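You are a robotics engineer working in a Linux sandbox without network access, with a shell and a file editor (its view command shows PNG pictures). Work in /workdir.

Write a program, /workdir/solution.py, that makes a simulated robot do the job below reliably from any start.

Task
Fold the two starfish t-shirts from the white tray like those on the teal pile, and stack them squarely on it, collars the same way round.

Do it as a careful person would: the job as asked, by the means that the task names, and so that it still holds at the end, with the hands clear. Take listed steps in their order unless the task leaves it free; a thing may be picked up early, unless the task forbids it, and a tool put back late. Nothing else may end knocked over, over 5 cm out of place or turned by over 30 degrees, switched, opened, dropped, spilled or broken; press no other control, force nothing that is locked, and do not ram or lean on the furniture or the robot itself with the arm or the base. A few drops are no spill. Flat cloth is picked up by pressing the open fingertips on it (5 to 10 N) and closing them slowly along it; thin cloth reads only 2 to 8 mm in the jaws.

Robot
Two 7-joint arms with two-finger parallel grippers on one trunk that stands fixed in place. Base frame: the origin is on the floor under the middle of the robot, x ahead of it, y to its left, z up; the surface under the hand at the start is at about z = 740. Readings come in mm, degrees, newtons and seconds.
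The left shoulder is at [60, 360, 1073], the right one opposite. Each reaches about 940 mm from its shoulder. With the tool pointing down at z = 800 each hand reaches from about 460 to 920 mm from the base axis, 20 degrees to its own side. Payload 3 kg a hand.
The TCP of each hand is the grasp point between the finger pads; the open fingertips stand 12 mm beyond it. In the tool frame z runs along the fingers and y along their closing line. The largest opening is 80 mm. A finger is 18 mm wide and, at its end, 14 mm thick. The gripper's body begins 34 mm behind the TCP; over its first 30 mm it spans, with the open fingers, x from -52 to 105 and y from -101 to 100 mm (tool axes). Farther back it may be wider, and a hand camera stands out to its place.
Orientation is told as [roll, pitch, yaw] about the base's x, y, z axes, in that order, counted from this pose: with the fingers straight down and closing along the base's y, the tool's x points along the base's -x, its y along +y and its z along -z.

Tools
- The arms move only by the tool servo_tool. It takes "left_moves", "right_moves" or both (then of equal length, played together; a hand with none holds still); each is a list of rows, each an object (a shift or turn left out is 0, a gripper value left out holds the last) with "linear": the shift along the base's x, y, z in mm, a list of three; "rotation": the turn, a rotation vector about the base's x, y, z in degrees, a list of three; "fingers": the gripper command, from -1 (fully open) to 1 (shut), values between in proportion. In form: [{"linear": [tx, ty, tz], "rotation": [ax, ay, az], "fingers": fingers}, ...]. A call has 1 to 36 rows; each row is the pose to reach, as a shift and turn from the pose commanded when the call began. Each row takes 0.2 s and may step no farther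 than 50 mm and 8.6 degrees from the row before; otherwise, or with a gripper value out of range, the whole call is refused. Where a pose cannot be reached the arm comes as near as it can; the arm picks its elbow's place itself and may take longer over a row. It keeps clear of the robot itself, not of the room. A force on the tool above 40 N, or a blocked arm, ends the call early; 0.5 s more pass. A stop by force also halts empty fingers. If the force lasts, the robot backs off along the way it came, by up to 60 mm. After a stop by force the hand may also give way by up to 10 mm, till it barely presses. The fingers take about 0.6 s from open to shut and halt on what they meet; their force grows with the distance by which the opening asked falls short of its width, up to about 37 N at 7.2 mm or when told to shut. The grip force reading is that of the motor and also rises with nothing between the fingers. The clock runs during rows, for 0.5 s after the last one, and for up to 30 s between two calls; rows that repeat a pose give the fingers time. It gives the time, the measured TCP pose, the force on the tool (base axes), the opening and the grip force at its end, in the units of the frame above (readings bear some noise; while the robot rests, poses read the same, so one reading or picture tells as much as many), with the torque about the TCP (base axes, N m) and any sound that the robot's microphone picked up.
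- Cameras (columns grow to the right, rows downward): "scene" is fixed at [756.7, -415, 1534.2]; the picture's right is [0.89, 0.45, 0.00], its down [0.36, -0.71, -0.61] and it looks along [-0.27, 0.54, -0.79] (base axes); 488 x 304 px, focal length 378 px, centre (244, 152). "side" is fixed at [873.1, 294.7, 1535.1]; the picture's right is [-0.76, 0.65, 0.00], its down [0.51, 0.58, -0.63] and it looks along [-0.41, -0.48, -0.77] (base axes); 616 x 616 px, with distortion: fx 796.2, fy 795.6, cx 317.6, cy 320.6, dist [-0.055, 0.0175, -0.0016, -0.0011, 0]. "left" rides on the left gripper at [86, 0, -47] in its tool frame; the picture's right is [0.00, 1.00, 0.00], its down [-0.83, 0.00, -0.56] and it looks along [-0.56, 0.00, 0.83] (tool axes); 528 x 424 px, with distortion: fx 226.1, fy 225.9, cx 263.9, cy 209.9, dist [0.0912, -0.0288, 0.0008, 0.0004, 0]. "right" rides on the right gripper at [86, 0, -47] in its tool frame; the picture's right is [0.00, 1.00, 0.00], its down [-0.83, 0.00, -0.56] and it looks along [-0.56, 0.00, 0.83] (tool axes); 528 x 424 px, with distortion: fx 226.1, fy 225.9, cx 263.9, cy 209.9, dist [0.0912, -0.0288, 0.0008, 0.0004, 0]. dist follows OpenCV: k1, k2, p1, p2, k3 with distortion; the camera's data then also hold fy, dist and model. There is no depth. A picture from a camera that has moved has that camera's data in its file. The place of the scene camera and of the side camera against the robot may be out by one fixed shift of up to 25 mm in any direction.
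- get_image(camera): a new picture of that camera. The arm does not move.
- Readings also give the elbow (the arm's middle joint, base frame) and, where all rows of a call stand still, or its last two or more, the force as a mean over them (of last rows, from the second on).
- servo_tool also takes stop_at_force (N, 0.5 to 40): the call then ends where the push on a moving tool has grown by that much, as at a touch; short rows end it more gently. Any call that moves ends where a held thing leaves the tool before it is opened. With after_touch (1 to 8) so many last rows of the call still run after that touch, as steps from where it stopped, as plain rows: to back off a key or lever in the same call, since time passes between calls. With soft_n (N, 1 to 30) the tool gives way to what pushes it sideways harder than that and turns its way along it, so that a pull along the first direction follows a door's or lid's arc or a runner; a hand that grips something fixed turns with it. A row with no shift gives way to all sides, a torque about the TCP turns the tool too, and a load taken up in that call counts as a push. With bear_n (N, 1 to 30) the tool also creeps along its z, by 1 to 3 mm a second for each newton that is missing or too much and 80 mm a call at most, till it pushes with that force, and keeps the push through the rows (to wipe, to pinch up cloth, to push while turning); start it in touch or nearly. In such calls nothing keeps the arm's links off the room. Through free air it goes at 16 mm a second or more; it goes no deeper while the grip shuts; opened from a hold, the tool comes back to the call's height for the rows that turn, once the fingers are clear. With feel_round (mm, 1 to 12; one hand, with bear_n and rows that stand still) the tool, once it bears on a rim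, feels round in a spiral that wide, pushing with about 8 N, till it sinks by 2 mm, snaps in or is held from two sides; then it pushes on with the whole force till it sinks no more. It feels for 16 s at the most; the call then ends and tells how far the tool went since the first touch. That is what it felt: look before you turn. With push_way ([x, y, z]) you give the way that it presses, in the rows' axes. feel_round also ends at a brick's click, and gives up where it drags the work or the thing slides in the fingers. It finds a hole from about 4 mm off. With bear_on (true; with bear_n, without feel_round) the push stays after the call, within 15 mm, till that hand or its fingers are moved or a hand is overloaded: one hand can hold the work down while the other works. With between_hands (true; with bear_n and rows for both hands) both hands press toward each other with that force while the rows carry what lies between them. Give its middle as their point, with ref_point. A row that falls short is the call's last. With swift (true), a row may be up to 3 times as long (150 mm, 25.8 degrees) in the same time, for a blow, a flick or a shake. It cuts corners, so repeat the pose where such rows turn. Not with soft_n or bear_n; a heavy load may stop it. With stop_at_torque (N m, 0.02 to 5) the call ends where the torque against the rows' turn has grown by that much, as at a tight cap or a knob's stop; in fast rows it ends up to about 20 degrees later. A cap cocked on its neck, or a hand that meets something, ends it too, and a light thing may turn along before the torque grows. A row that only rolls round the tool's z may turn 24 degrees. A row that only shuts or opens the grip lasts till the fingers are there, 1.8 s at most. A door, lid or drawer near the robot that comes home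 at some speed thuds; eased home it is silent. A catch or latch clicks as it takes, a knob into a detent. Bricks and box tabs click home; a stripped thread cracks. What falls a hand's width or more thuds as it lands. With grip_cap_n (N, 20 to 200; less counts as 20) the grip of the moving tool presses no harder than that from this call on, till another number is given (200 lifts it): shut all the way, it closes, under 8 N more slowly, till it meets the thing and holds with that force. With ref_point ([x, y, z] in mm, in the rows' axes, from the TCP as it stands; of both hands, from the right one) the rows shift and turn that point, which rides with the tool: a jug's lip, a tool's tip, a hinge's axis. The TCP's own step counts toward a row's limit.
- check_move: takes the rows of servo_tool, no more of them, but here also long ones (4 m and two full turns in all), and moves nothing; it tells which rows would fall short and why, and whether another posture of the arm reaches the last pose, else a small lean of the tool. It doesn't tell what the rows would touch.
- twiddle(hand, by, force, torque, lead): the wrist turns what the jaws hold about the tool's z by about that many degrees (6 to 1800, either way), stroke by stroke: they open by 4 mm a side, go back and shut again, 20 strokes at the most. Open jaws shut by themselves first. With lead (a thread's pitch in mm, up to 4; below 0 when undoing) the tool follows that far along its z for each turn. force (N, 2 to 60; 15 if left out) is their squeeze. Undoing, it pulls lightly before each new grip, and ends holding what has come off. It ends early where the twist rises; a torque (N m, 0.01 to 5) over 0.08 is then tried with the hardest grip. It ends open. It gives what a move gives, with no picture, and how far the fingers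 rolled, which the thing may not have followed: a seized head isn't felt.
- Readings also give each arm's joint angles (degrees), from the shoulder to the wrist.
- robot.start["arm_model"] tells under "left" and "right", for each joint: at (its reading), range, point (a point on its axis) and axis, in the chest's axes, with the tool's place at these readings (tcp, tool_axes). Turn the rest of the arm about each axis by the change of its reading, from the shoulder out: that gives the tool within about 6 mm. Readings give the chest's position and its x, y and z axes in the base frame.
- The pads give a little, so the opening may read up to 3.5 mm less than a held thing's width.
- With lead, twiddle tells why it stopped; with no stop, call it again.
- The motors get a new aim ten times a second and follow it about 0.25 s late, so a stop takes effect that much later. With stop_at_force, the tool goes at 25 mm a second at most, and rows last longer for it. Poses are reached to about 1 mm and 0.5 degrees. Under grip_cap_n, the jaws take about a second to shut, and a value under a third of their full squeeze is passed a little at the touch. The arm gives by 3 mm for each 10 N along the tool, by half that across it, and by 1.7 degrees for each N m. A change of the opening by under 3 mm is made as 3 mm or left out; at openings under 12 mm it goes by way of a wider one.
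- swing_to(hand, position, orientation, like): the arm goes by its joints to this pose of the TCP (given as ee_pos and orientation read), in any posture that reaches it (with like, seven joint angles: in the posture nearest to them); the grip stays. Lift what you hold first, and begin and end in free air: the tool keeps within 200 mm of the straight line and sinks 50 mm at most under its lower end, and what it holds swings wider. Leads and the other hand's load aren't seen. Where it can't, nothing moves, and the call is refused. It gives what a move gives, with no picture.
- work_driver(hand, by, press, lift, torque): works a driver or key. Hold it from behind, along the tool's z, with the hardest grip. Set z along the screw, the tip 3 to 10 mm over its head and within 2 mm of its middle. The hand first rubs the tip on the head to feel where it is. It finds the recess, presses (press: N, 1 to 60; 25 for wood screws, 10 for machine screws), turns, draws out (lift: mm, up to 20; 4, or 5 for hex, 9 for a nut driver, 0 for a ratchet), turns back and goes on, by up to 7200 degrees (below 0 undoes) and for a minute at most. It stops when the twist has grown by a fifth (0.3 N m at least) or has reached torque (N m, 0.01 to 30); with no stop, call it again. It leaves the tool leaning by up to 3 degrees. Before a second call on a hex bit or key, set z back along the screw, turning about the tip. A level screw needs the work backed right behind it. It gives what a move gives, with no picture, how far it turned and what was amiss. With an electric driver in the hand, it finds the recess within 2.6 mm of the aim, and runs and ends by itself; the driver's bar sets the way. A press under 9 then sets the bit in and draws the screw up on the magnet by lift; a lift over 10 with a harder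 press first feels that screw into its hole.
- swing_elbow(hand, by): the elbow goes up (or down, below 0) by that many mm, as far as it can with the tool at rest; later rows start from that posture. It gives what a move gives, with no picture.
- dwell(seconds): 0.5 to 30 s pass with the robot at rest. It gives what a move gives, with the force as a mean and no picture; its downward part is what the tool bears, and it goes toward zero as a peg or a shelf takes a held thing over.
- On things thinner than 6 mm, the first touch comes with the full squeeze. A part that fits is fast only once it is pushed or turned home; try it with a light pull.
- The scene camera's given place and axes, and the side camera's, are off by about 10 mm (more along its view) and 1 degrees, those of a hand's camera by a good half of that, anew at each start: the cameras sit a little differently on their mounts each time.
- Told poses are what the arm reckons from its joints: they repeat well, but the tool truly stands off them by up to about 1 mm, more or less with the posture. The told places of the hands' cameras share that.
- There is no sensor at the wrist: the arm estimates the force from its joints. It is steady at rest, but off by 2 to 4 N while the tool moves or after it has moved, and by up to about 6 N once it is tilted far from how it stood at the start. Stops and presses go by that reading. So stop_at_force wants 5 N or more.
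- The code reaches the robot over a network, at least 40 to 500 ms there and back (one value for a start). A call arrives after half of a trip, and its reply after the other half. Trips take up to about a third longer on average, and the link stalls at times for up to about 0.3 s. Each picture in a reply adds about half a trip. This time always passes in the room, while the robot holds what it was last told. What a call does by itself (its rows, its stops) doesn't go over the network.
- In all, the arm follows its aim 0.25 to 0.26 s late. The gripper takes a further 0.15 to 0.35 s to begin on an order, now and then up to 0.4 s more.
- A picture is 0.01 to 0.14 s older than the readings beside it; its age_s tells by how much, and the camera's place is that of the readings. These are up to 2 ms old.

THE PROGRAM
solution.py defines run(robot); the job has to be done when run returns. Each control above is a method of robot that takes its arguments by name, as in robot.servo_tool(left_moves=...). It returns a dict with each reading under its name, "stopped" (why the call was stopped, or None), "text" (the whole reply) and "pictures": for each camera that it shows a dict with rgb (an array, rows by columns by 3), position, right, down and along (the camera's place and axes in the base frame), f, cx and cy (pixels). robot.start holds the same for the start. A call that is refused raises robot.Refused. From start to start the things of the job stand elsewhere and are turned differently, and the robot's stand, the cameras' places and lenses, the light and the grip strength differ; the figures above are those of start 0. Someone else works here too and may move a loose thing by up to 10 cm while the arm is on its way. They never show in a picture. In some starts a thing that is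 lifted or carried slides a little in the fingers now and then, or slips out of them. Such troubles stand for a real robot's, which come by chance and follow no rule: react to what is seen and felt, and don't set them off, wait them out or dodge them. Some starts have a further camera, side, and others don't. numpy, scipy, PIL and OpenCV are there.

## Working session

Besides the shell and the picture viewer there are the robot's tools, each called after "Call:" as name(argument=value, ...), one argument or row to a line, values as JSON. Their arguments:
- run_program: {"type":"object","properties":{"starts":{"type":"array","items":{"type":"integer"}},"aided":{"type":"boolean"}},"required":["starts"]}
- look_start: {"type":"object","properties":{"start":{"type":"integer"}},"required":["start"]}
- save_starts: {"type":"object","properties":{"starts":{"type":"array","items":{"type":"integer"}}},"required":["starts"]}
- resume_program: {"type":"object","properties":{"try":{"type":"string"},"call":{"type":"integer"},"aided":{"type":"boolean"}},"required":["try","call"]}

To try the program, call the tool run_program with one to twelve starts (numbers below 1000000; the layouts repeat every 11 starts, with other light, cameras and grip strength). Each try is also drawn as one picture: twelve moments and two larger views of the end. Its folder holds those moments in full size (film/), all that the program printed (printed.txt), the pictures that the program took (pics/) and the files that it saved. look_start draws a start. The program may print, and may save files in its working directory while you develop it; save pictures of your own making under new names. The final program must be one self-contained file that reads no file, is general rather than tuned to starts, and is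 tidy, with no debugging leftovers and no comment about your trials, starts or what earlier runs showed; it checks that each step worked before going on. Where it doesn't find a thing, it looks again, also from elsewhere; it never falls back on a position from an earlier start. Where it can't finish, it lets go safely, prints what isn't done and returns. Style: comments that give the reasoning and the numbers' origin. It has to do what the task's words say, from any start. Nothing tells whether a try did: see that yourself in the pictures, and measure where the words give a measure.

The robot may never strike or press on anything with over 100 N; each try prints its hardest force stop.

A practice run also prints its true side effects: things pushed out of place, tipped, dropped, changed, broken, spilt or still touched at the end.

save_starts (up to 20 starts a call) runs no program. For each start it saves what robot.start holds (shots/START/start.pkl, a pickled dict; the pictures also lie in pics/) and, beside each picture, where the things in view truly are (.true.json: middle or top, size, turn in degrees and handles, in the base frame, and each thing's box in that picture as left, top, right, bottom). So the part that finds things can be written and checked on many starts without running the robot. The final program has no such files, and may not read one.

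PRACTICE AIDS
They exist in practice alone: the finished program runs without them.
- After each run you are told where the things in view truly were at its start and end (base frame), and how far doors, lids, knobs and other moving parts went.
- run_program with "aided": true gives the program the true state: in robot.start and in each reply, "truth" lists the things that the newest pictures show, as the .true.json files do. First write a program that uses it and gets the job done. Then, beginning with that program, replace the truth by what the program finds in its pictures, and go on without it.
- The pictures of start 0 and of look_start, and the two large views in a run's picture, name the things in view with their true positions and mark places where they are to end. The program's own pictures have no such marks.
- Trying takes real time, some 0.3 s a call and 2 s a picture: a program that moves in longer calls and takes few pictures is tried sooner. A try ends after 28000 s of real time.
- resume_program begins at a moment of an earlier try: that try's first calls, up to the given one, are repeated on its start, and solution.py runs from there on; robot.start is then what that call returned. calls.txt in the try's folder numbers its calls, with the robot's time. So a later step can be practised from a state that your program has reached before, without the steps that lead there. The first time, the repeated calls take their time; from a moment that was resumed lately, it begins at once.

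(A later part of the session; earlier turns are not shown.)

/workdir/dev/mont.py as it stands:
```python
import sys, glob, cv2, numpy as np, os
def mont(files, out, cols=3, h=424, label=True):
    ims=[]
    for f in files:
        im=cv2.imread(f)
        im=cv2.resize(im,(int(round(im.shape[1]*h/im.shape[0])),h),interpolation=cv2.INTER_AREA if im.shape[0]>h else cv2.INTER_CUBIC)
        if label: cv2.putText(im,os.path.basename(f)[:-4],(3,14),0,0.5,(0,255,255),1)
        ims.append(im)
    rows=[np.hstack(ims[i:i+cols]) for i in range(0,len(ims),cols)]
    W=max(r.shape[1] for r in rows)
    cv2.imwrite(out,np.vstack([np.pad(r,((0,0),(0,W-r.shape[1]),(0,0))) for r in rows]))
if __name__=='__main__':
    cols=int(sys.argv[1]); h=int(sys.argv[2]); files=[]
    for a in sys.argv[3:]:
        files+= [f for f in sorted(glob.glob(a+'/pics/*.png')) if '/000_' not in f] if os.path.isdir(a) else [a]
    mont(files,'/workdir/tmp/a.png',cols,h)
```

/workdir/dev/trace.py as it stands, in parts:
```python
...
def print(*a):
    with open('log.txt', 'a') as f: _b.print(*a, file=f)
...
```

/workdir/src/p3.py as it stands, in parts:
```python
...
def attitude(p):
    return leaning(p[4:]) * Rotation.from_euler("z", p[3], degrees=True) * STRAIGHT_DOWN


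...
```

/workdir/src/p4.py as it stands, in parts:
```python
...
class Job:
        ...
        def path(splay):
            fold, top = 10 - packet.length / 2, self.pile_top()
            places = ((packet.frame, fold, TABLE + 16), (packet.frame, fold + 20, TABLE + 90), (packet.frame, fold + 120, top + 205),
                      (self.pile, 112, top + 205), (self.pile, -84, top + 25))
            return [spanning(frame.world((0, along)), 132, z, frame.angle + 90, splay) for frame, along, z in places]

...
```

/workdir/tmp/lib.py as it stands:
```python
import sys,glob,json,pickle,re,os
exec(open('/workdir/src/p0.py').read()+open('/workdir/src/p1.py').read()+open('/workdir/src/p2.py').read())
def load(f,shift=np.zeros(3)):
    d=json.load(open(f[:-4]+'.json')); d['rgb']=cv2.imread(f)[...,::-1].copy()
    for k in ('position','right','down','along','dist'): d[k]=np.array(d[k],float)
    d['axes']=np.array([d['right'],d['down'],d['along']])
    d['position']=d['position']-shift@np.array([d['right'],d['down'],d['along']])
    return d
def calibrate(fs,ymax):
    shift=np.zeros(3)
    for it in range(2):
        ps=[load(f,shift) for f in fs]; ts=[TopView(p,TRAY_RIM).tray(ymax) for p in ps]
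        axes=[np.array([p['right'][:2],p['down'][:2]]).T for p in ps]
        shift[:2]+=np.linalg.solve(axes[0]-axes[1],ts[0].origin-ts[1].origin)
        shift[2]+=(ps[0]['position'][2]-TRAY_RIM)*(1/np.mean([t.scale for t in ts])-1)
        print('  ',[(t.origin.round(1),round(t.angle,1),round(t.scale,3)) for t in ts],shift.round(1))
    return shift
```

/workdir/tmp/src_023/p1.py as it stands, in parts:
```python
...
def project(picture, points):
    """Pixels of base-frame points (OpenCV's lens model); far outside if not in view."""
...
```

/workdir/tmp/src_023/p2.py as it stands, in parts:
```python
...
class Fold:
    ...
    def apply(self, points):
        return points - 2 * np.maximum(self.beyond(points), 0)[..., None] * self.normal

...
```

Call:
run_program(
  starts=[0,1,2,3,4,5],
  aided=true,
)

```text
start 0: the program ran to its end; ended at 42 s after 26 calls; force stops 0; side effects: tee pile was pushed out of place; picture: runs/028_start0/film.png
truly, at the start (base frame, mm): orange t-shirt middle [366.0, -182.0, 780.0], its own corners (two of the hem, then the upper outer ends) [[451.0, -178.0, 751.0], [374.0, -150.0, 746.0], [308.0, -102.0, 747.0], [383.0, -265.0, 751.0]], the middle of its top edge [281.0, -203.0, 755.0], 19% lying open; blue t-shirt middle [805.0, -101.0, 770.0], its own corners (two of the hem, then the upper outer ends) [[844.0, -67.0, 742.0], [849.0, -128.0, 741.0], [840.0, -174.0, 741.0], [767.0, -81.0, 741.0]], the middle of its top edge [834.0, -152.0, 768.0], 20% lying open; t-shirt tray middle [452.0, -193.0, 762.0], turned -102.0 degrees; blue gift tray middle [608.0, 340.0, 755.0], turned -90.0 degrees
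truly, at the end (base frame, mm): orange t-shirt middle [366.0, -182.0, 780.0], its own corners (two of the hem, then the upper outer ends) [[451.0, -178.0, 751.0], [374.0, -150.0, 746.0], [308.0, -102.0, 747.0], [383.0, -265.0, 751.0]], the middle of its top edge [281.0, -203.0, 755.0], 19% lying open; blue t-shirt middle [805.0, -101.0, 770.0], its own corners (two of the hem, then the upper outer ends) [[844.0, -67.0, 742.0], [849.0, -128.0, 741.0], [840.0, -174.0, 741.0], [767.0, -81.0, 741.0]], the middle of its top edge [834.0, -152.0, 768.0], 20% lying open; folded teal t-shirt middle [464.0, -822.0, 770.0], turned -90.0 degrees; folded teal t-shirt middle [467.0, -819.0, 750.0], turned -90.0 degrees; blue gift tray middle [608.0, 340.0, 755.0], turned -90.0 degrees; t-shirt tray middle [452.0, -193.0, 762.0], turned -102.0 degrees
end 41.4 72

start 1: the program ran to its end; ended at 34 s after 22 calls; force stops 0; side effects: tee pile was pushed out of place; picture: runs/028_start1/film.png
truly, at the start (base frame, mm): orange t-shirt middle [398.0, -178.0, 780.0], its own corners (two of the hem, then the upper outer ends) [[483.0, -175.0, 751.0], [407.0, -145.0, 746.0], [341.0, -97.0, 747.0], [414.0, -261.0, 751.0]], the middle of its top edge [312.0, -197.0, 755.0], 19% lying open; blue t-shirt middle [809.0, -132.0, 770.0], its own corners (two of the hem, then the upper outer ends) [[854.0, -106.0, 742.0], [847.0, -167.0, 741.0], [830.0, -210.0, 741.0], [775.0, -105.0, 741.0]], the middle of its top edge [828.0, -188.0, 768.0], 20% lying open; t-shirt tray middle [484.0, -190.0, 762.0], turned -102.0 degrees; blue gift tray middle [608.0, 290.0, 755.0], turned -90.0 degrees
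truly, at the end (base frame, mm): orange t-shirt middle [398.0, -178.0, 780.0], its own corners (two of the hem, then the upper outer ends) [[483.0, -175.0, 751.0], [407.0, -145.0, 746.0], [341.0, -97.0, 747.0], [414.0, -261.0, 751.0]], the middle of its top edge [312.0, -197.0, 755.0], 19% lying open; blue t-shirt middle [809.0, -132.0, 770.0], its own corners (two of the hem, then the upper outer ends) [[854.0, -106.0, 742.0], [847.0, -167.0, 741.0], [830.0, -210.0, 741.0], [775.0, -105.0, 741.0]], the middle of its top edge [828.0, -188.0, 768.0], 20% lying open; folded teal t-shirt middle [470.0, -817.0, 770.0], turned -91.0 degrees; folded teal t-shirt middle [472.0, -821.0, 750.0], turned -91.0 degrees; blue gift tray middle [608.0, 290.0, 755.0], turned -90.0 degrees; t-shirt tray middle [484.0, -190.0, 762.0], turned -102.0 degrees
end 34.0 61

start 2: the program ran to its end; ended at 35 s after 18 calls; force stops 1, the hardest at 40 N; side effects: tee pile was pushed out of place; picture: runs/028_start2/film.png
truly, at the start (base frame, mm): orange t-shirt middle [392.0, -329.0, 780.0], its own corners (two of the hem, then the upper outer ends) [[467.0, -290.0, 751.0], [385.0, -296.0, 746.0], [305.0, -280.0, 747.0], [441.0, -397.0, 751.0]], the middle of its top edge [322.0, -383.0, 755.0], 19% lying open; blue t-shirt middle [827.0, -184.0, 770.0], its own corners (two of the hem, then the upper outer ends) [[877.0, -168.0, 742.0], [857.0, -226.0, 741.0], [830.0, -265.0, 741.0], [800.0, -150.0, 741.0]], the middle of its top edge [833.0, -243.0, 768.0], 20% lying open; t-shirt tray middle [474.0, -303.0, 762.0], turned -77.0 degrees; blue gift tray middle [608.0, 240.0, 755.0], turned -90.0 degrees
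truly, at the end (base frame, mm): orange t-shirt middle [375.0, -329.0, 777.0], its own corners (two of the hem, then the upper outer ends) [[455.0, -289.0, 749.0], [370.0, -294.0, 746.0], [287.0, -278.0, 746.0], [425.0, -399.0, 751.0]], the middle of its top edge [305.0, -382.0, 754.0], 19% lying open; blue t-shirt middle [827.0, -184.0, 770.0], its own corners (two of the hem, then the upper outer ends) [[877.0, -168.0, 742.0], [857.0, -226.0, 741.0], [830.0, -265.0, 741.0], [800.0, -150.0, 741.0]], the middle of its top edge [833.0, -243.0, 768.0], 20% lying open; t-shirt tray middle [460.0, -305.0, 762.0], turned -79.0 degrees; folded teal t-shirt middle [448.0, -520.0, 770.0], turned -86.0 degrees; folded teal t-shirt middle [451.0, -523.0, 750.0], turned -87.0 degrees; blue gift tray middle [608.0, 240.0, 755.0], turned -90.0 degrees
end 34.8 82

start 3: the program ran to its end; ended at 45 s after 24 calls; force stops 0; side effects: tee pile was pushed out of place; picture: runs/028_start3/film.png
truly, at the start (base frame, mm): orange t-shirt middle [383.0, -241.0, 780.0], its own corners (two of the hem, then the upper outer ends) [[467.0, -236.0, 751.0], [390.0, -208.0, 746.0], [323.0, -162.0, 746.0], [401.0, -324.0, 751.0]], the middle of its top edge [297.0, -264.0, 755.0], 19% lying open; blue t-shirt middle [818.0, -176.0, 770.0], its own corners (two of the hem, then the upper outer ends) [[870.0, -172.0, 742.0], [837.0, -224.0, 741.0], [802.0, -255.0, 741.0], [799.0, -136.0, 741.0]], the middle of its top edge [810.0, -234.0, 768.0], 20% lying open; t-shirt tray middle [469.0, -250.0, 762.0], turned -101.0 degrees; blue gift tray middle [608.0, 240.0, 755.0], turned -90.0 degrees
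truly, at the end (base frame, mm): orange t-shirt middle [375.0, -538.0, 776.0], its own corners (two of the hem, then the upper outer ends) [[455.0, -512.0, 751.0], [373.0, -501.0, 746.0], [293.0, -472.0, 747.0], [409.0, -614.0, 751.0]], the middle of its top edge [294.0, -577.0, 754.0], 20% lying open; blue t-shirt middle [818.0, -176.0, 770.0], its own corners (two of the hem, then the upper outer ends) [[870.0, -172.0, 742.0], [837.0, -224.0, 741.0], [802.0, -255.0, 741.0], [799.0, -136.0, 741.0]], the middle of its top edge [810.0, -234.0, 768.0], 20% lying open; folded teal t-shirt middle [473.0, -811.0, 770.0], turned -90.0 degrees; folded teal t-shirt middle [473.0, -814.0, 750.0], turned -90.0 degrees; blue gift tray middle [608.0, 240.0, 755.0], turned -90.0 degrees; t-shirt tray middle [459.0, -526.0, 762.0], turned -89.0 degrees
end 44.5 124

start 4: the program ran to its end; ended at 43 s after 24 calls; force stops 0; side effects: none; picture: runs/028_start4/film.png
truly, at the start (base frame, mm): orange t-shirt middle [363.0, -37.0, 780.0], its own corners (two of the hem, then the upper outer ends) [[440.0, -4.0, 751.0], [359.0, -4.0, 746.0], [280.0, 16.0, 747.0], [409.0, -109.0, 751.0]], the middle of its top edge [290.0, -88.0, 755.0], 19% lying open; blue t-shirt middle [791.0, 49.0, 770.0], its own corners (two of the hem, then the upper outer ends) [[839.0, 67.0, 742.0], [823.0, 8.0, 741.0], [799.0, -32.0, 741.0], [762.0, 81.0, 741.0]], the middle of its top edge [800.0, -9.0, 768.0], 20% lying open; blue gift tray middle [608.0, 440.0, 755.0], turned -90.0 degrees; t-shirt tray middle [447.0, -17.0, 762.0], turned -80.0 degrees
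truly, at the end (base frame, mm): orange t-shirt middle [363.0, -37.0, 780.0], its own corners (two of the hem, then the upper outer ends) [[440.0, -4.0, 751.0], [359.0, -4.0, 746.0], [280.0, 16.0, 747.0], [409.0, -109.0, 751.0]], the middle of its top edge [290.0, -88.0, 755.0], 19% lying open; blue t-shirt middle [791.0, 49.0, 770.0], its own corners (two of the hem, then the upper outer ends) [[839.0, 67.0, 742.0], [823.0, 8.0, 741.0], [799.0, -32.0, 741.0], [762.0, 81.0, 741.0]], the middle of its top edge [800.0, -9.0, 768.0], 20% lying open; folded teal t-shirt middle [472.0, -810.0, 770.0], turned -88.0 degrees; folded teal t-shirt middle [474.0, -814.0, 750.0], turned -89.0 degrees; t-shirt tray middle [447.0, -17.0, 762.0], turned -80.0 degrees; blue gift tray middle [608.0, 440.0, 755.0], turned -90.0 degrees
end 42.7 69

start 5: the program ran to its end; ended at 44 s after 24 calls; force stops 0; side effects: none; picture: runs/028_start5/film.png
truly, at the start (base frame, mm): orange t-shirt middle [391.0, -185.0, 780.0], its own corners (two of the hem, then the upper outer ends) [[460.0, -137.0, 751.0], [380.0, -153.0, 746.0], [299.0, -148.0, 746.0], [449.0, -246.0, 751.0]], the middle of its top edge [329.0, -248.0, 755.0], 19% lying open; blue t-shirt middle [780.0, -72.0, 770.0], its own corners (two of the hem, then the upper outer ends) [[827.0, -49.0, 742.0], [815.0, -109.0, 741.0], [794.0, -151.0, 741.0], [749.0, -42.0, 741.0]], the middle of its top edge [794.0, -129.0, 768.0], 20% lying open; blue gift tray middle [608.0, 340.0, 755.0], turned -90.0 degrees; t-shirt tray middle [469.0, -148.0, 762.0], turned -69.0 degrees
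truly, at the end (base frame, mm): orange t-shirt middle [391.0, -185.0, 780.0], its own corners (two of the hem, then the upper outer ends) [[460.0, -137.0, 751.0], [380.0, -153.0, 746.0], [299.0, -148.0, 746.0], [449.0, -246.0, 751.0]], the middle of its top edge [329.0, -248.0, 755.0], 19% lying open; blue t-shirt middle [780.0, -72.0, 770.0], its own corners (two of the hem, then the upper outer ends) [[827.0, -49.0, 742.0], [815.0, -109.0, 741.0], [794.0, -151.0, 741.0], [749.0, -42.0, 741.0]], the middle of its top edge [794.0, -129.0, 768.0], 20% lying open; folded teal t-shirt middle [473.0, -816.0, 770.0], turned -88.0 degrees; folded teal t-shirt middle [474.0, -820.0, 750.0], turned -89.0 degrees; blue gift tray middle [608.0, 340.0, 755.0], turned -90.0 degrees; t-shirt tray middle [469.0, -148.0, 762.0], turned -69.0 degrees
end 44.0 73
```

```bash
cd /workdir; for s in 0 1 2 3 4 5; do echo == $s; grep -v "VIEW\|PACKET\|find_packet\|find_work\|stops so far: [0-9]*, the hardest at 40 N'\]" runs/028_start$s/log.txt | sed 's/|l [^|]*//; s/J=.*//' | cut -c1-150 | uniq; done; python3 dev/mont.py 2 600 runs/028_start0/hand0.png runs/028_start0/hand1.png
```

```text
== 0
variant 0 3
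  3 run/_do                      n= 4 t=  4.0 dt=2.3 real=3 |r [560, -40, 1001] F=[-1, 2, 0] g=79.9 
  5 run/_do                      n= 5 t=  7.0 dt=3.0 real=3 |r [560, -40, 1000] F=[2, 1, -1] g=79.9 
  T teal [480.0, -884.0, 770.0] -74.0
  T teal [481.0, -878.0, 750.0] -75.0
  T teal [480.0, -884.0, 770.0] -74.0
  T teal [481.0, -878.0, 750.0] -75.0
 11 _do/slide_pile               n= 6 t= 14.0 dt=2.5 real=3 |r [511, -996, 930] F=[0, 1, 1] g=79.9 
 12 _do/slide_pile               n= 4 t= 16.3 dt=2.3 real=3 |r [509, -998, 755] F=[-1, 1, 1] g=79.9 
 13 _do/slide_pile               n=25 t= 22.8 dt=6.5 real=13 |r [450, -619, 754] F=[0, 0, -1] g=79.9 
 14 _do/slide_pile               n= 5 t= 25.3 dt=2.5 real=4 |r [451, -644, 930] F=[-1, 0, 0] g=79.9 
  T teal [452.0, -521.0, 770.0] -87.0
  T teal [454.0, -522.0, 750.0] -88.0
  T teal [452.0, -521.0, 770.0] -87.0
  T teal [454.0, -522.0, 750.0] -88.0
 19 run/_do                      n= 5 t= 30.8 dt=2.3 real=2 |r [445, -402, 910] F=[-1, 1, 1] g=79.9 
 20 run/_do                      n= 4 t= 32.5 dt=1.7 real=2 |r [445, -402, 755] F=[0, 0, 1] g=79.9 
 21 run/_do                      n= 4 t= 34.0 dt=1.5 real=3 |r [448, -481, 755] F=[0, 2, 0] g=79.9 
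 22 run/_do                      n= 5 t= 35.8 dt=1.8 real=4 |r [452, -582, 756] F=[0, 0, 0] g=79.9 
 23 run/_do                      n= 6 t= 37.7 dt=1.9 real=4 |r [459, -721, 755] F=[0, 0, 0] g=79.9 
 24 run/_do                      n= 5 t= 39.6 dt=1.9 real=2 |r [458, -696, 905] F=[0, 2, 0] g=79.9 
  T teal [464.0, -822.0, 770.0] -90.0
  T teal [467.0, -819.0, 750.0] -90.0
== 1
variant 12 2
  T teal [411.0, -930.0, 770.0] -73.0
  T teal [412.0, -924.0, 750.0] -74.0
  T teal [411.0, -930.0, 770.0] -73.0
  T teal [412.0, -924.0, 750.0] -74.0
  7 _do/slide_pile               n= 6 t=  8.7 dt=2.3 real=3 |r [440, -1043, 930] F=[0, -1, 0] g=80.1 
  8 _do/slide_pile               n= 4 t= 10.9 dt=2.2 real=2 |r [440, -1042, 756] F=[-1, -1, 0] g=80.1 
  9 _do/slide_pile               n=25 t= 16.6 dt=5.7 real=12 |r [450, -619, 754] F=[1, -2, 0] g=80.1 
 10 _do/slide_pile               n= 5 t= 18.1 dt=1.5 real=3 |r [449, -645, 930] F=[0, -2, -1] g=80.1 
  T teal [460.0, -521.0, 770.0] -88.0
  T teal [462.0, -523.0, 750.0] -87.0
  T teal [460.0, -521.0, 770.0] -88.0
  T teal [462.0, -523.0, 750.0] -87.0
 15 run/_do                      n= 5 t= 22.8 dt=1.9 real=2 |r [455, -401, 910] F=[2, 0, 0] g=80.1 
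 16 run/_do                      n= 4 t= 24.8 dt=2.0 real=3 |r [454, -401, 756] F=[2, -1, -2] g=80.1 
 17 run/_do                      n= 4 t= 26.1 dt=1.3 real=3 |r [455, -481, 755] F=[2, -1, -1] g=80.1 
 18 run/_do                      n= 4 t= 27.5 dt=1.4 real=3 |r [458, -581, 755] F=[1, 0, -1] g=80.1 
 19 run/_do                      n= 6 t= 30.0 dt=2.5 real=5 |r [461, -720, 755] F=[0, 0, -2] g=80.1 
 20 run/_do                      n= 5 t= 32.3 dt=2.3 real=3 |r [460, -696, 906] F=[-1, -1, -1] g=80.1 
  T teal [470.0, -817.0, 770.0] -91.0
  T teal [472.0, -821.0, 750.0] -91.0
== 2
variant 18 2
  T teal [405.0, -977.0, 770.0] -85.0
  T teal [408.0, -972.0, 750.0] -86.0
  T teal [405.0, -977.0, 770.0] -85.0
  T teal [408.0, -972.0, 750.0] -86.0
  7 _do/slide_pile               n= 6 t= 11.4 dt=3.6 real=4 |r [419, -1085, 930] F=[-1, 1, -1] g=79.9 
  8 _do/slide_pile               n= 4 t= 13.9 dt=2.5 real=3 |r [417, -1086, 763] F=[0, 2, -1] g=79.9 
  9 _do/slide_pile               n=25 t= 19.8 dt=5.9 real=13 |r [450, -619, 755] F=[-1, -1, 0] g=79.9 
 10 _do/slide_pile               n= 5 t= 21.6 dt=1.8 real=3 |r [449, -645, 930] F=[0, 1, -1] g=79.9 
  T teal [448.0, -520.0, 770.0] -86.0
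  T teal [451.0, -523.0, 750.0] -87.0
  T teal [448.0, -520.0, 770.0] -86.0
  T teal [451.0, -523.0, 750.0] -87.0
 15 run/_do                      n= 5 t= 28.5 dt=2.5 real=3 |r [444, -392, 910] F=[-2, 0, 1] g=79.9 
 16 run/_do                      n= 4 t= 31.7 dt=3.2 real=8 |r [445, -394, 796] F=[-1, 2, 4] g=79.9 
     >> ['stops so far: 1, the hardest at 40 N', 'stopped in row 4 (right hand): the force on the tool passed its limit at 40 N (the readings are from
 17 run/let_go                   n= 1 t= 33.4 dt=1.7 real=15 |r [445, -393, 796] F=[0, 2, 1] g=40.1 
 18 run/let_go                   n= 3 t= 34.8 dt=1.4 real=11 |r [445, -393, 909] F=[-2, 1, -1] g=40.1 
Not done: stopped in row 4 (right hand): the force on the tool passed its limit at 40 N (the readings are from after the stop); the commanded pose is 
== 3
variant 24 2
  T teal [443.0, -951.0, 770.0] -124.0
  T teal [440.0, -947.0, 750.0] -125.0
  T teal [443.0, -951.0, 770.0] -124.0
  T teal [440.0, -947.0, 750.0] -125.0
  7 _do/slide_pile               n= 4 t= 10.8 dt=2.3 real=2 |r [377, -1040, 930] F=[1, -1, 0] g=80.0 
  8 _do/slide_pile               n= 4 t= 12.5 dt=1.7 real=2 |r [374, -1042, 754] F=[-1, -1, 0] g=80.0 
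  9 _do/slide_pile               n=25 t= 18.4 dt=5.9 real=13 |r [449, -620, 756] F=[0, -1, -2] g=80.0 
 10 _do/slide_pile               n= 5 t= 20.2 dt=1.8 real=3 |r [450, -644, 930] F=[0, -1, -2] g=80.0 
  T teal [452.0, -523.0, 770.0] -88.0
  T teal [453.0, -524.0, 750.0] -88.0
  T teal [452.0, -523.0, 770.0] -88.0
  T teal [453.0, -524.0, 750.0] -88.0
 15 run/_do                      n= 5 t= 26.9 dt=3.3 real=4 |r [445, -393, 910] F=[-1, -1, 0] g=80.0 
 16 run/_do                      n= 4 t= 29.0 dt=2.1 real=6 |r [446, -392, 756] F=[2, 0, 0] g=80.0 
 17 run/_do                      n= 4 t= 30.6 dt=1.6 real=14 |r [448, -474, 757] F=[1, -1, -2] g=80.0 
 18 run/_do                      n= 4 t= 32.2 dt=1.6 real=15 |r [452, -573, 756] F=[1, 0, -1] g=80.0 
 19 run/_do                      n= 6 t= 34.7 dt=2.5 real=22 |r [458, -712, 757] F=[-1, -1, -2] g=80.0 
 20 run/_do                      n= 5 t= 36.5 dt=1.8 real=11 |r [457, -688, 907] F=[1, 0, 0] g=80.0 
 22 SWING t= 42.1 dt=3.0 [520, -552, 1020] [-23, -5, 0, 132, 0, 52, -82] None
  T teal [473.0, -811.0, 770.0] -90.0
  T teal [473.0, -814.0, 750.0] -90.0
== 4
variant 18 4
  T teal [472.0, -775.0, 770.0] -105.0
  T teal [472.0, -775.0, 750.0] -106.0
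  T teal [472.0, -775.0, 770.0] -105.0
  T teal [472.0, -775.0, 750.0] -106.0
  7 _do/slide_pile               n= 4 t=  9.7 dt=2.4 real=2 |r [440, -884, 930] F=[0, -1, 1] g=79.9 
  8 _do/slide_pile               n= 4 t= 11.3 dt=1.6 real=2 |r [440, -884, 756] F=[-1, -1, 2] g=79.9 
  9 _do/slide_pile               n=13 t= 14.8 dt=3.5 real=7 |r [449, -619, 754] F=[0, -1, -2] g=79.9 
 10 _do/slide_pile               n= 5 t= 17.4 dt=2.6 real=3 |r [451, -644, 929] F=[-1, -1, -1] g=79.9 
  T teal [450.0, -521.0, 770.0] -87.0
  T teal [452.0, -523.0, 750.0] -87.0
  T teal [450.0, -521.0, 770.0] -87.0
  T teal [452.0, -523.0, 750.0] -87.0
 15 run/_do                      n= 5 t= 24.1 dt=2.5 real=3 |r [443, -394, 909] F=[0, 0, 0] g=79.9 
 16 run/_do                      n= 4 t= 27.4 dt=3.3 real=5 |r [442, -395, 759] F=[2, 0, 0] g=79.9 
 17 run/_do                      n= 4 t= 29.8 dt=2.4 real=4 |r [448, -473, 758] F=[-1, -2, 2] g=79.9 
 18 run/_do                      n= 5 t= 31.6 dt=1.8 real=4 |r [452, -574, 758] F=[1, -1, 1] g=79.9 
 19 run/_do                      n= 6 t= 33.6 dt=2.0 real=4 |r [461, -714, 758] F=[0, 4, 3] g=79.9 
 20 run/_do                      n= 5 t= 35.4 dt=1.8 real=2 |r [459, -689, 908] F=[0, 0, -2] g=79.9 
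 22 SWING t= 41.0 dt=3.0 [520, -460, 1020] [-11, -10, -1, 137, 0, 52, -72] None
  T teal [472.0, -810.0, 770.0] -88.0
  T teal [474.0, -814.0, 750.0] -89.0
== 5
variant 28 1.5
  T teal [456.0, -842.0, 770.0] -94.0
  T teal [458.0, -840.0, 750.0] -95.0
  T teal [456.0, -842.0, 770.0] -94.0
  T teal [458.0, -840.0, 750.0] -95.0
  7 _do/slide_pile               n= 5 t= 10.0 dt=2.2 real=2 |r [448, -959, 931] F=[1, 1, 0] g=80.0 
  8 _do/slide_pile               n= 4 t= 11.7 dt=1.7 real=2 |r [447, -959, 754] F=[-2, 2, -1] g=80.0 
  9 _do/slide_pile               n=25 t= 17.4 dt=5.7 real=13 |r [450, -619, 755] F=[0, -1, 0] g=80.0 
 10 _do/slide_pile               n= 5 t= 19.1 dt=1.7 real=3 |r [449, -644, 930] F=[-2, 0, 1] g=80.0 
  T teal [450.0, -521.0, 770.0] -87.0
  T teal [452.0, -523.0, 750.0] -88.0
  T teal [450.0, -521.0, 770.0] -87.0
  T teal [452.0, -523.0, 750.0] -88.0
 15 run/_do                      n= 5 t= 24.9 dt=2.5 real=3 |r [442, -398, 910] F=[-2, 1, 1] g=80.0 
 16 run/_do                      n= 4 t= 26.7 dt=1.8 real=3 |r [443, -398, 756] F=[1, 0, 3] g=80.0 
 17 run/_do                      n= 4 t= 28.4 dt=1.7 real=3 |r [447, -479, 757] F=[-1, 1, 1] g=80.0 
 18 run/_do                      n= 4 t= 29.9 dt=1.5 real=3 |r [452, -578, 756] F=[-1, 2, 1] g=80.0 
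 19 run/_do                      n= 6 t= 34.0 dt=4.1 real=6 |r [461, -718, 757] F=[-2, 2, 5] g=80.0 
 20 run/_do                      n= 5 t= 35.9 dt=1.9 real=3 |r [458, -692, 907] F=[0, 2, 2] g=80.0 
 22 SWING t= 41.6 dt=3.3 [521, -534, 1020] [-21, -6, 0, 133, 0, 53, -82] None
  T teal [473.0, -816.0, 770.0] -88.0
  T teal [474.0, -820.0, 750.0] -89.0
```

View /workdir/tmp/a.png

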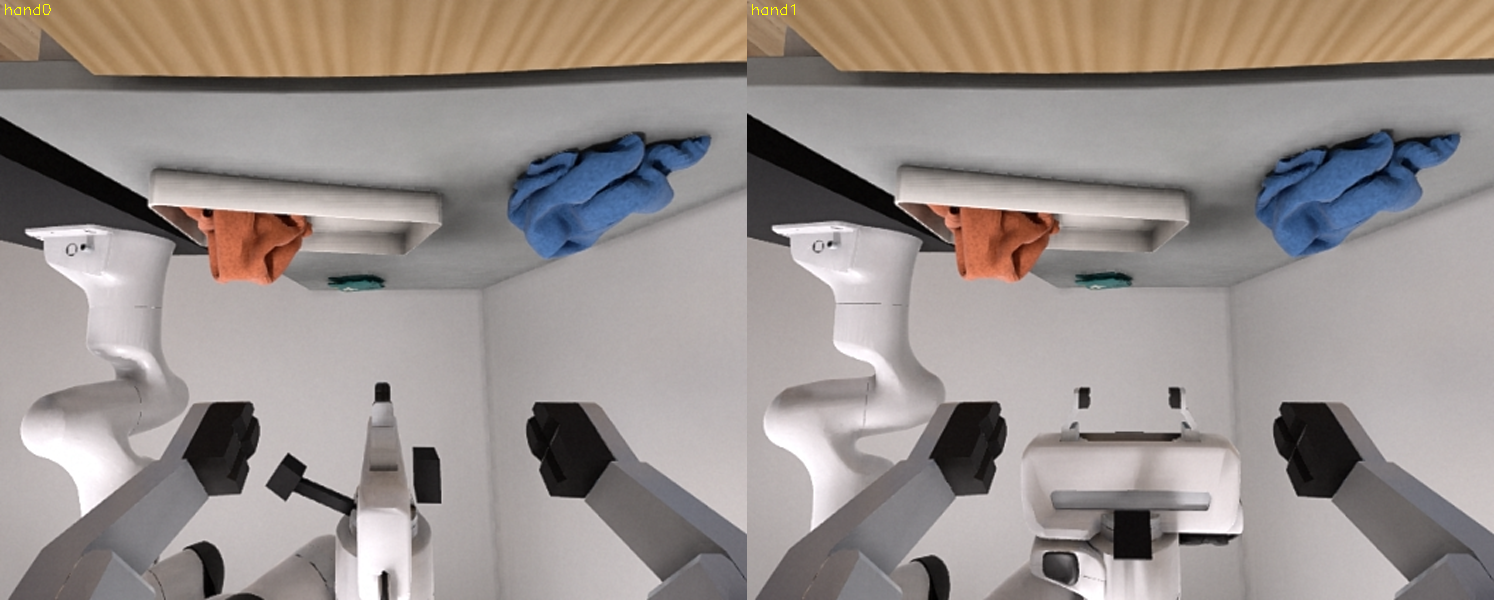

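```bash
cd /workdir; cat src/p0.py src/p1.py src/p2.py src/p3.py src/p4.py > tmp/sol.py; python3 - <<'E'
import sys; sys.path.insert(0,'tmp')
from sol import *
import pickle
p,st=pickle.load(open('runs/028_start0/hand0.pkl','rb'))
p['axes']=np.array([p[n] for n in('right','down','along')],float); p['position']=np.array(p['position'],float)
r=st['right']; R=attitude(r)
xs=np.arange(-110,130,.25); zs=np.arange(-130,30,.25)
ims=[]
for y in (0,45):
    X,Z=np.meshgrid(xs,zs)
    P=r[:3]+R.apply(np.stack([X,np.full_like(X,y),Z],-1).reshape(-1,3)).reshape(*X.shape,3)
    im=cv2.remap(p['rgb'],project(p,P),None,cv2.INTER_CUBIC)[...,::-1].copy()
    for x in range(-100,130,20): cv2.line(im,(int((x+110)*4),0),(int((x+110)*4),640),(0,0,255) if x==0 else (255,200,0),1)
    for z in range(-120,30,20): cv2.line(im,(0,int((z+130)*4)),(960,int((z+130)*4)),(0,0,255) if z==0 else (255,200,0),1)
    ims.append(im)
cv2.imwrite('tmp/a.png',np.hstack(ims)[::1,::1])
E
```

```text
(no output)
```

View /workdir/tmp/a.png

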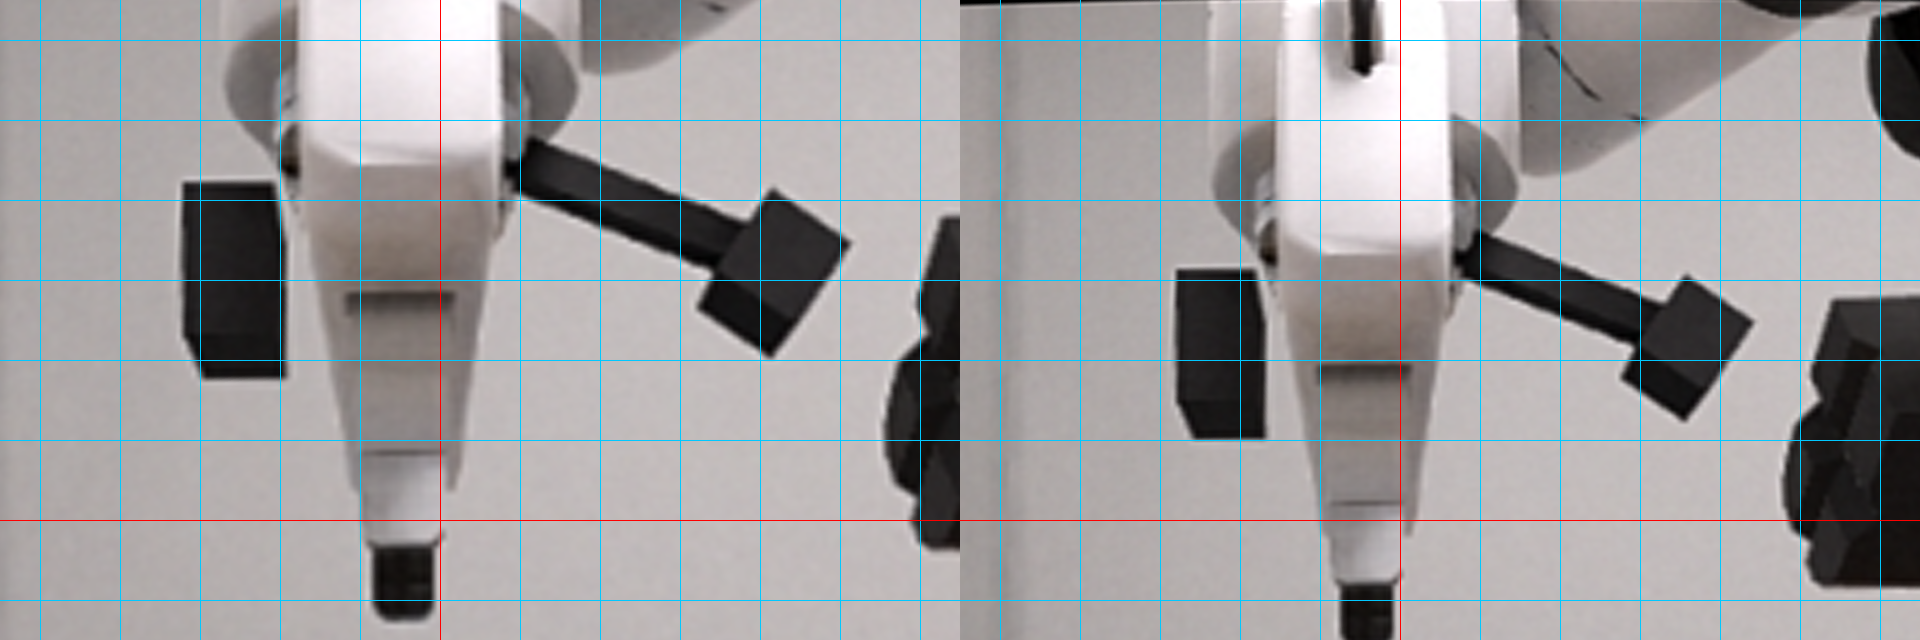

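```bash
cd /workdir; python3 - <<'E'
import pickle
d=pickle.load(open('runs/026_start44/v006.pkl','rb'))
for o in d['truth']: print(o)
E
cat tmp/story.py; python3 tmp/story.py 023 | cut -c1-330
```

```text
{'name': 'orange t-shirt', 'centre': [876.0, -340.0, 776.0], 'corners': [[803.0, -406.0, 748.0], [937.0, -421.0, 759.0], [954.0, -262.0, 766.0], [830.0, -267.0, 753.0]], 'top_z': 848.0, 'own_corners': [[901.0, -428.0, 750.0], [914.0, -345.0, 746.0], [942.0, -262.0, 748.0], [800.0, -379.0, 750.0]], 'lies_open': 0.19, 'neck': [839.0, -264.0, 754.0]}
{'name': 'blue t-shirt', 'centre': [441.0, -374.0, 793.0], 'corners': [[356.0, -291.0, 799.0], [364.0, -463.0, 787.0], [534.0, -463.0, 796.0], [523.0, -283.0, 809.0]], 'top_z': 813.0, 'own_corners': [[503.0, -353.0, 799.0], [519.0, -409.0, 799.0], [470.0, -363.0, 801.0], [455.0, -379.0, 793.0]], 'lies_open': 0.28, 'neck': [534.0, -362.0, 783.0]}
{'name': 'folded teal t-shirt', 'centre': [452.0, -373.0, 770.0], 'size': [180.0, 199.0, 20.0], 'yaw': -87.0, 'tilt': 0, 'foot_top_z': [760.0, 781.0]}
{'name': 'folded teal t-shirt', 'centre': [453.0, -375.0, 750.0], 'size': [180.0, 199.0, 20.0], 'yaw': -88.0, 'tilt': 0, 'foot_top_z': [737.0, 762.0]}
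import sys,re,glob
for lf in sorted(glob.glob(f'runs/{sys.argv[1]}_*/log.txt')):
    out=[]; t=0; v=0; last=''
    for l in open(lf):
        m=re.search(r' t=\s*([\d.]+) dt',l)
        if m:
            t=float(m[1]); w=l.split()[1]
            for k,s in (('draw_out','D'),('shake_out','S'),('fold_side','side'),('fold_in_half','half'),('draw_onto','PILE')):
                if k in w and last!=s and not (s=='S' and 'draw_out' in w): out.append(s); last=s; break
        m=re.match(r'  VIEW (\d+) (\w+)',l)
        if m: v=int(m[1]); col=m[2]
        m=re.match(r'  LIE ov=([\d.]+) s=\S+ up=(\w+) at \S.*ang=(\S+) fold=(\S+),(\S+)',l)
        if m: out.append(f"[{v}:{m[1][2:4]}{'U' if m[2]=='True' else ''}{'' if m[5]=='400' else 'c'} {m[3]}]"); last=''
        m=re.match(r'  FLAT (\w+)',l)
        if m: out.append('FLAT' if m[1]=='True' else 'nf')
        m=re.match(r'  LAY depth (\d+) line (\S+)',l)
        if m: out.append({'335':'sh','367':'hem','295':'dg','395':'sl','355':'ss'}[m[1]]); last=''
        if l.startswith('Setback'): out.append(f'<{l[9:40].strip()} t={t:.0f}>'); last=''
    print(lf.split('/')[1][-2:],' '.join(out),f't={t:.0f}\n')
38 [3:45Uc -128] D S <the left hand is empty t=70> [8:62Uc -123] S <the left hand is empty t=94> [11:66Uc 145] S dg [13:95c 2] hem [14:95Uc -2] ss [15:96c 68] hem [16:92 -0] nf sh [17:94 2] nf hem [18:94c -0] nf sh [19:93c 1] nf sh [20:96c 4] nf hem [21:94 -2] nf S dg [23:92c 138] sl [24:91c 131] sh [25:96Uc -4] sl [26:92c 81] s

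39 [3:44c 83] D S <the left hand is empty t=74> [8:64c 25] S dg [10:93Uc -139] sh [11:94c 10] nf hem [12:95 1] nf hem [13:94 2] nf sh [14:97 0] nf sh [15:96 0] nf hem [16:95 1] nf sh [17:97 -0] nf sh [18:97 0] nf S dg <stopped in row 15 (right hand): t=390> <a hand fell short of its aim t=407> <a hand fell short of its aim t=420

40 [3:44Uc 111] D S dg [7:91Uc 140] sh [8:94c 4] nf hem [9:93 2] nf sh [10:96 2] FLAT PILE [18:46c -95] D S dg [22:90Uc 136] sh [23:96c 2] nf hem [24:94 -3] nf sh [25:96 1] FLAT <the right hand is empty t=507> [30:88c -6] <the left hand is empty t=533> [33:87c -7] <the left hand is empty t=556> [36:87c -5] S dg [38:94Uc -79] sl 

41 [3:43Uc -144] D S dg [7:84Uc 39] S dg [9:94Uc -145] sh [10:93c 8] nf hem [11:95 2] nf sh [12:98 1] FLAT PILE [20:44c -93] D S dg <stopped in row 14 (left hand): t=358> [26:61c -107] D S dg [30:87Uc -124] sh [31:87c -3] nf sl [32:91Uc 125] sh [33:94c -6] nf hem [34:95c -3] nf sh [35:96 2] FLAT PILE <a hand fell short of its ai

42 [3:46Uc 153] D S dg [7:91c -146] sh [8:95 -4] nf sh [9:95 1] nf hem [10:96c 1] nf sh [11:97 -2] FLAT PILE <the orange shirt isn't folded n t=296> <the orange shirt isn't folded n t=309> <the orange shirt isn't folded n t=321> [31:45c -90] D S dg [36:77c -120] S dg [38:93c -153] sl [39:92Uc -126] sh [40:96c 3] nf hem [41:92 1]

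43 [2:44Uc -109] D S dg [6:96Uc -118] sl [7:94c -85] hem [8:94 -3] nf sh [9:97 -1] FLAT <stopped in row 4 (right hand): t=215> [15:87c 6] S dg [17:88Uc -138] S dg [19:89Uc -143] S dg [21:93Uc -145] S dg [23:89c -153] S dg [25:89Uc -140] sh [26:94c 4] nf hem [27:93 -1] nf sh [28:97 3] FLAT PILE [36:46c -94] D S dg [40:91Uc 137] s

44 [3:44Uc 133] D S dg [7:90c 1] hem [8:93 0] nf sh [9:97 0] FLAT PILE [17:47Uc 64] D S <the right hand is empty t=316> [23:63c -112] S dg [25:93Uc -59] sl [26:93 -86] hem [27:93c -0] nf ss [28:96Uc 116] sl [29:92c 85] sh [30:97c 1] nf hem [31:92 -1] nf sh [32:97c 0] nf hem [33:96c 1] nf S dg [35:76c 139] S dg [37:94c 10] hem [3

45 [2:44Uc 120] D S dg [6:94Uc 130] sl [7:93c 86] sh [8:97c 1] nf hem [9:93 0] nf sh [10:95 -1] nf sh [11:97c -0] nf hem [12:95 -0] nf sh [13:96 -2] nf sh [14:95 1] nf S dg [16:96Uc -144] sh [17:97c 1] nf hem [18:94 -7] nf sh [19:97 0] FLAT PILE [27:45c -87] D S dg [31:89Uc 67] sl [32:95 82] sh [33:96 2] nf sh [34:96c -0] nf hem

46 [3:44Uc -154] D S dg [7:94c -5] hem [8:96c 3] nf sh [9:97 -2] FLAT PILE [17:48Uc -91] D S dg [21:89Uc 139] sh [22:93c 5] nf hem [23:94c 4] nf sh [24:93 2] nf sh [25:93 1] nf sh [26:95c 0] nf hem [27:94c -0] nf sh [28:95 2] nf sh [29:97c 2] nf S dg [31:90c -133] sl [32:91Uc -123] S dg <the left hand is empty t=621> [36:75Uc 53

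47 [3:45Uc 93] D S dg [7:92Uc 145] sh [8:95c 4] nf hem [9:92c 4] nf sh [10:97 -4] FLAT <a side isn't folded straight t=215> [15:86c 171] S dg [17:88Uc -132] sh [18:95c -1] nf sl [19:92U 125] sh [20:96c -0] nf hem [21:93 -1] nf sh [22:97c 1] FLAT PILE <the orange shirt isn't folded n t=498> [34:45c -94] D S dg [38:88Uc 138] sh [3

48 [3:46Uc 117] D S dg [7:91c -150] sl [8:92c -125] sl [9:95c -88] hem [10:94 3] nf sh [11:97c -2] FLAT PILE [19:44c -87] D S dg [23:90Uc 149] sh [24:94c 6] nf hem [25:93c -2] nf hem [26:94c -1] nf hem [27:93c -4] nf hem [28:93c 1] nf hem [29:94c -0] hem [30:94c 3] nf hem [31:94c -1] S <the right hand is empty t=603> [35:68Uc -7

49 [3:44Uc 148] D S <the left hand is empty t=65> [8:62Uc -124] S dg [10:92Uc -77] sl [11:92c -91] sh [12:98Uc -2] sl [13:93c 81] sh [14:98 1] nf sh [15:98c 1] nf hem [16:94 -1] nf sh [17:96 1] nf sh [18:94 -1] nf S dg [20:90Uc -60] ss [21:87c 116] S dg [23:90Uc -131] sl [24:92Uc -165] hem <the blue shirt doesn't lie flat t=507>
```

```bash
cd /workdir; cat tmp/zoom.py; R=runs/023_start; python3 tmp/zoom.py 4 480 ${R}38/v017.png ${R}38/v019.png ${R}38/v020.png ${R}39/v014.png ${R}39/v015.png ${R}39/v017.png ${R}45/v011.png ${R}45/v013.png ${R}46/v024.png ${R}46/v026.png ${R}49/v015.png ${R}49/v018.png
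```

```text
import sys,pickle
exec(open('/workdir/tmp/lib.py').read())
def topimg(f,cell=1.0,half=250,z=745,cx=None):
    d=pickle.load(open(f,'rb')); pic=d['pic']
    p=TopView(pic,z).patch(d['colour'],*d['args'])
    c=p.middle
    x,y=np.meshgrid(np.arange(c[0]+half*0.9,c[0]-half*0.9,-cell),np.arange(c[1]+half,c[1]-half,-cell),indexing='ij')
    px=project(pic,np.stack([x,y,np.full_like(x,z)],-1))
    im=cv2.remap(pic['rgb'],px,None,cv2.INTER_CUBIC)[...,::-1].copy()
    im=np.clip(im.astype(float)*(150/np.median(im[:20])),0,255).astype(np.uint8)
    o=next((o for o in d['truth'] or [] if o['name'].startswith(d['colour']+' t-')),None)
    cv2.putText(im,f.split('/')[-2][-7:]+' '+f[-7:-4]+(f" open={o['lies_open']} top={o['top_z']}" if o else ''),(3,14),0,.45,(0,255,255),1)
    return im
if __name__=='__main__':
    cols=int(sys.argv[1]); cell=float(sys.argv[2])
    ims=[topimg(f.replace('.png','.pkl'),cell) for f in sys.argv[3:]]
    ims+= [np.zeros_like(ims[0])]*(-len(ims)%cols)
    h=min(i.shape[0] for i in ims); w=min(i.shape[1] for i in ims)
    cv2.imwrite('/workdir/tmp/a.png',np.vstack([np.hstack([i[:h,:w] for i in ims[k:k+cols]]) for k in range(0,len(ims),cols)]))
```

View /workdir/tmp/a.png

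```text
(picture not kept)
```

```bash
cd /workdir; R=runs/023_start; python3 tmp/zoom.py 4 1.1 ${R}38/v017.png ${R}38/v019.png ${R}38/v020.png ${R}39/v014.png ${R}39/v015.png ${R}39/v017.png ${R}45/v011.png ${R}45/v013.png ${R}46/v024.png ${R}46/v026.png ${R}49/v015.png ${R}49/v018.png
```

```text
(no output)
```

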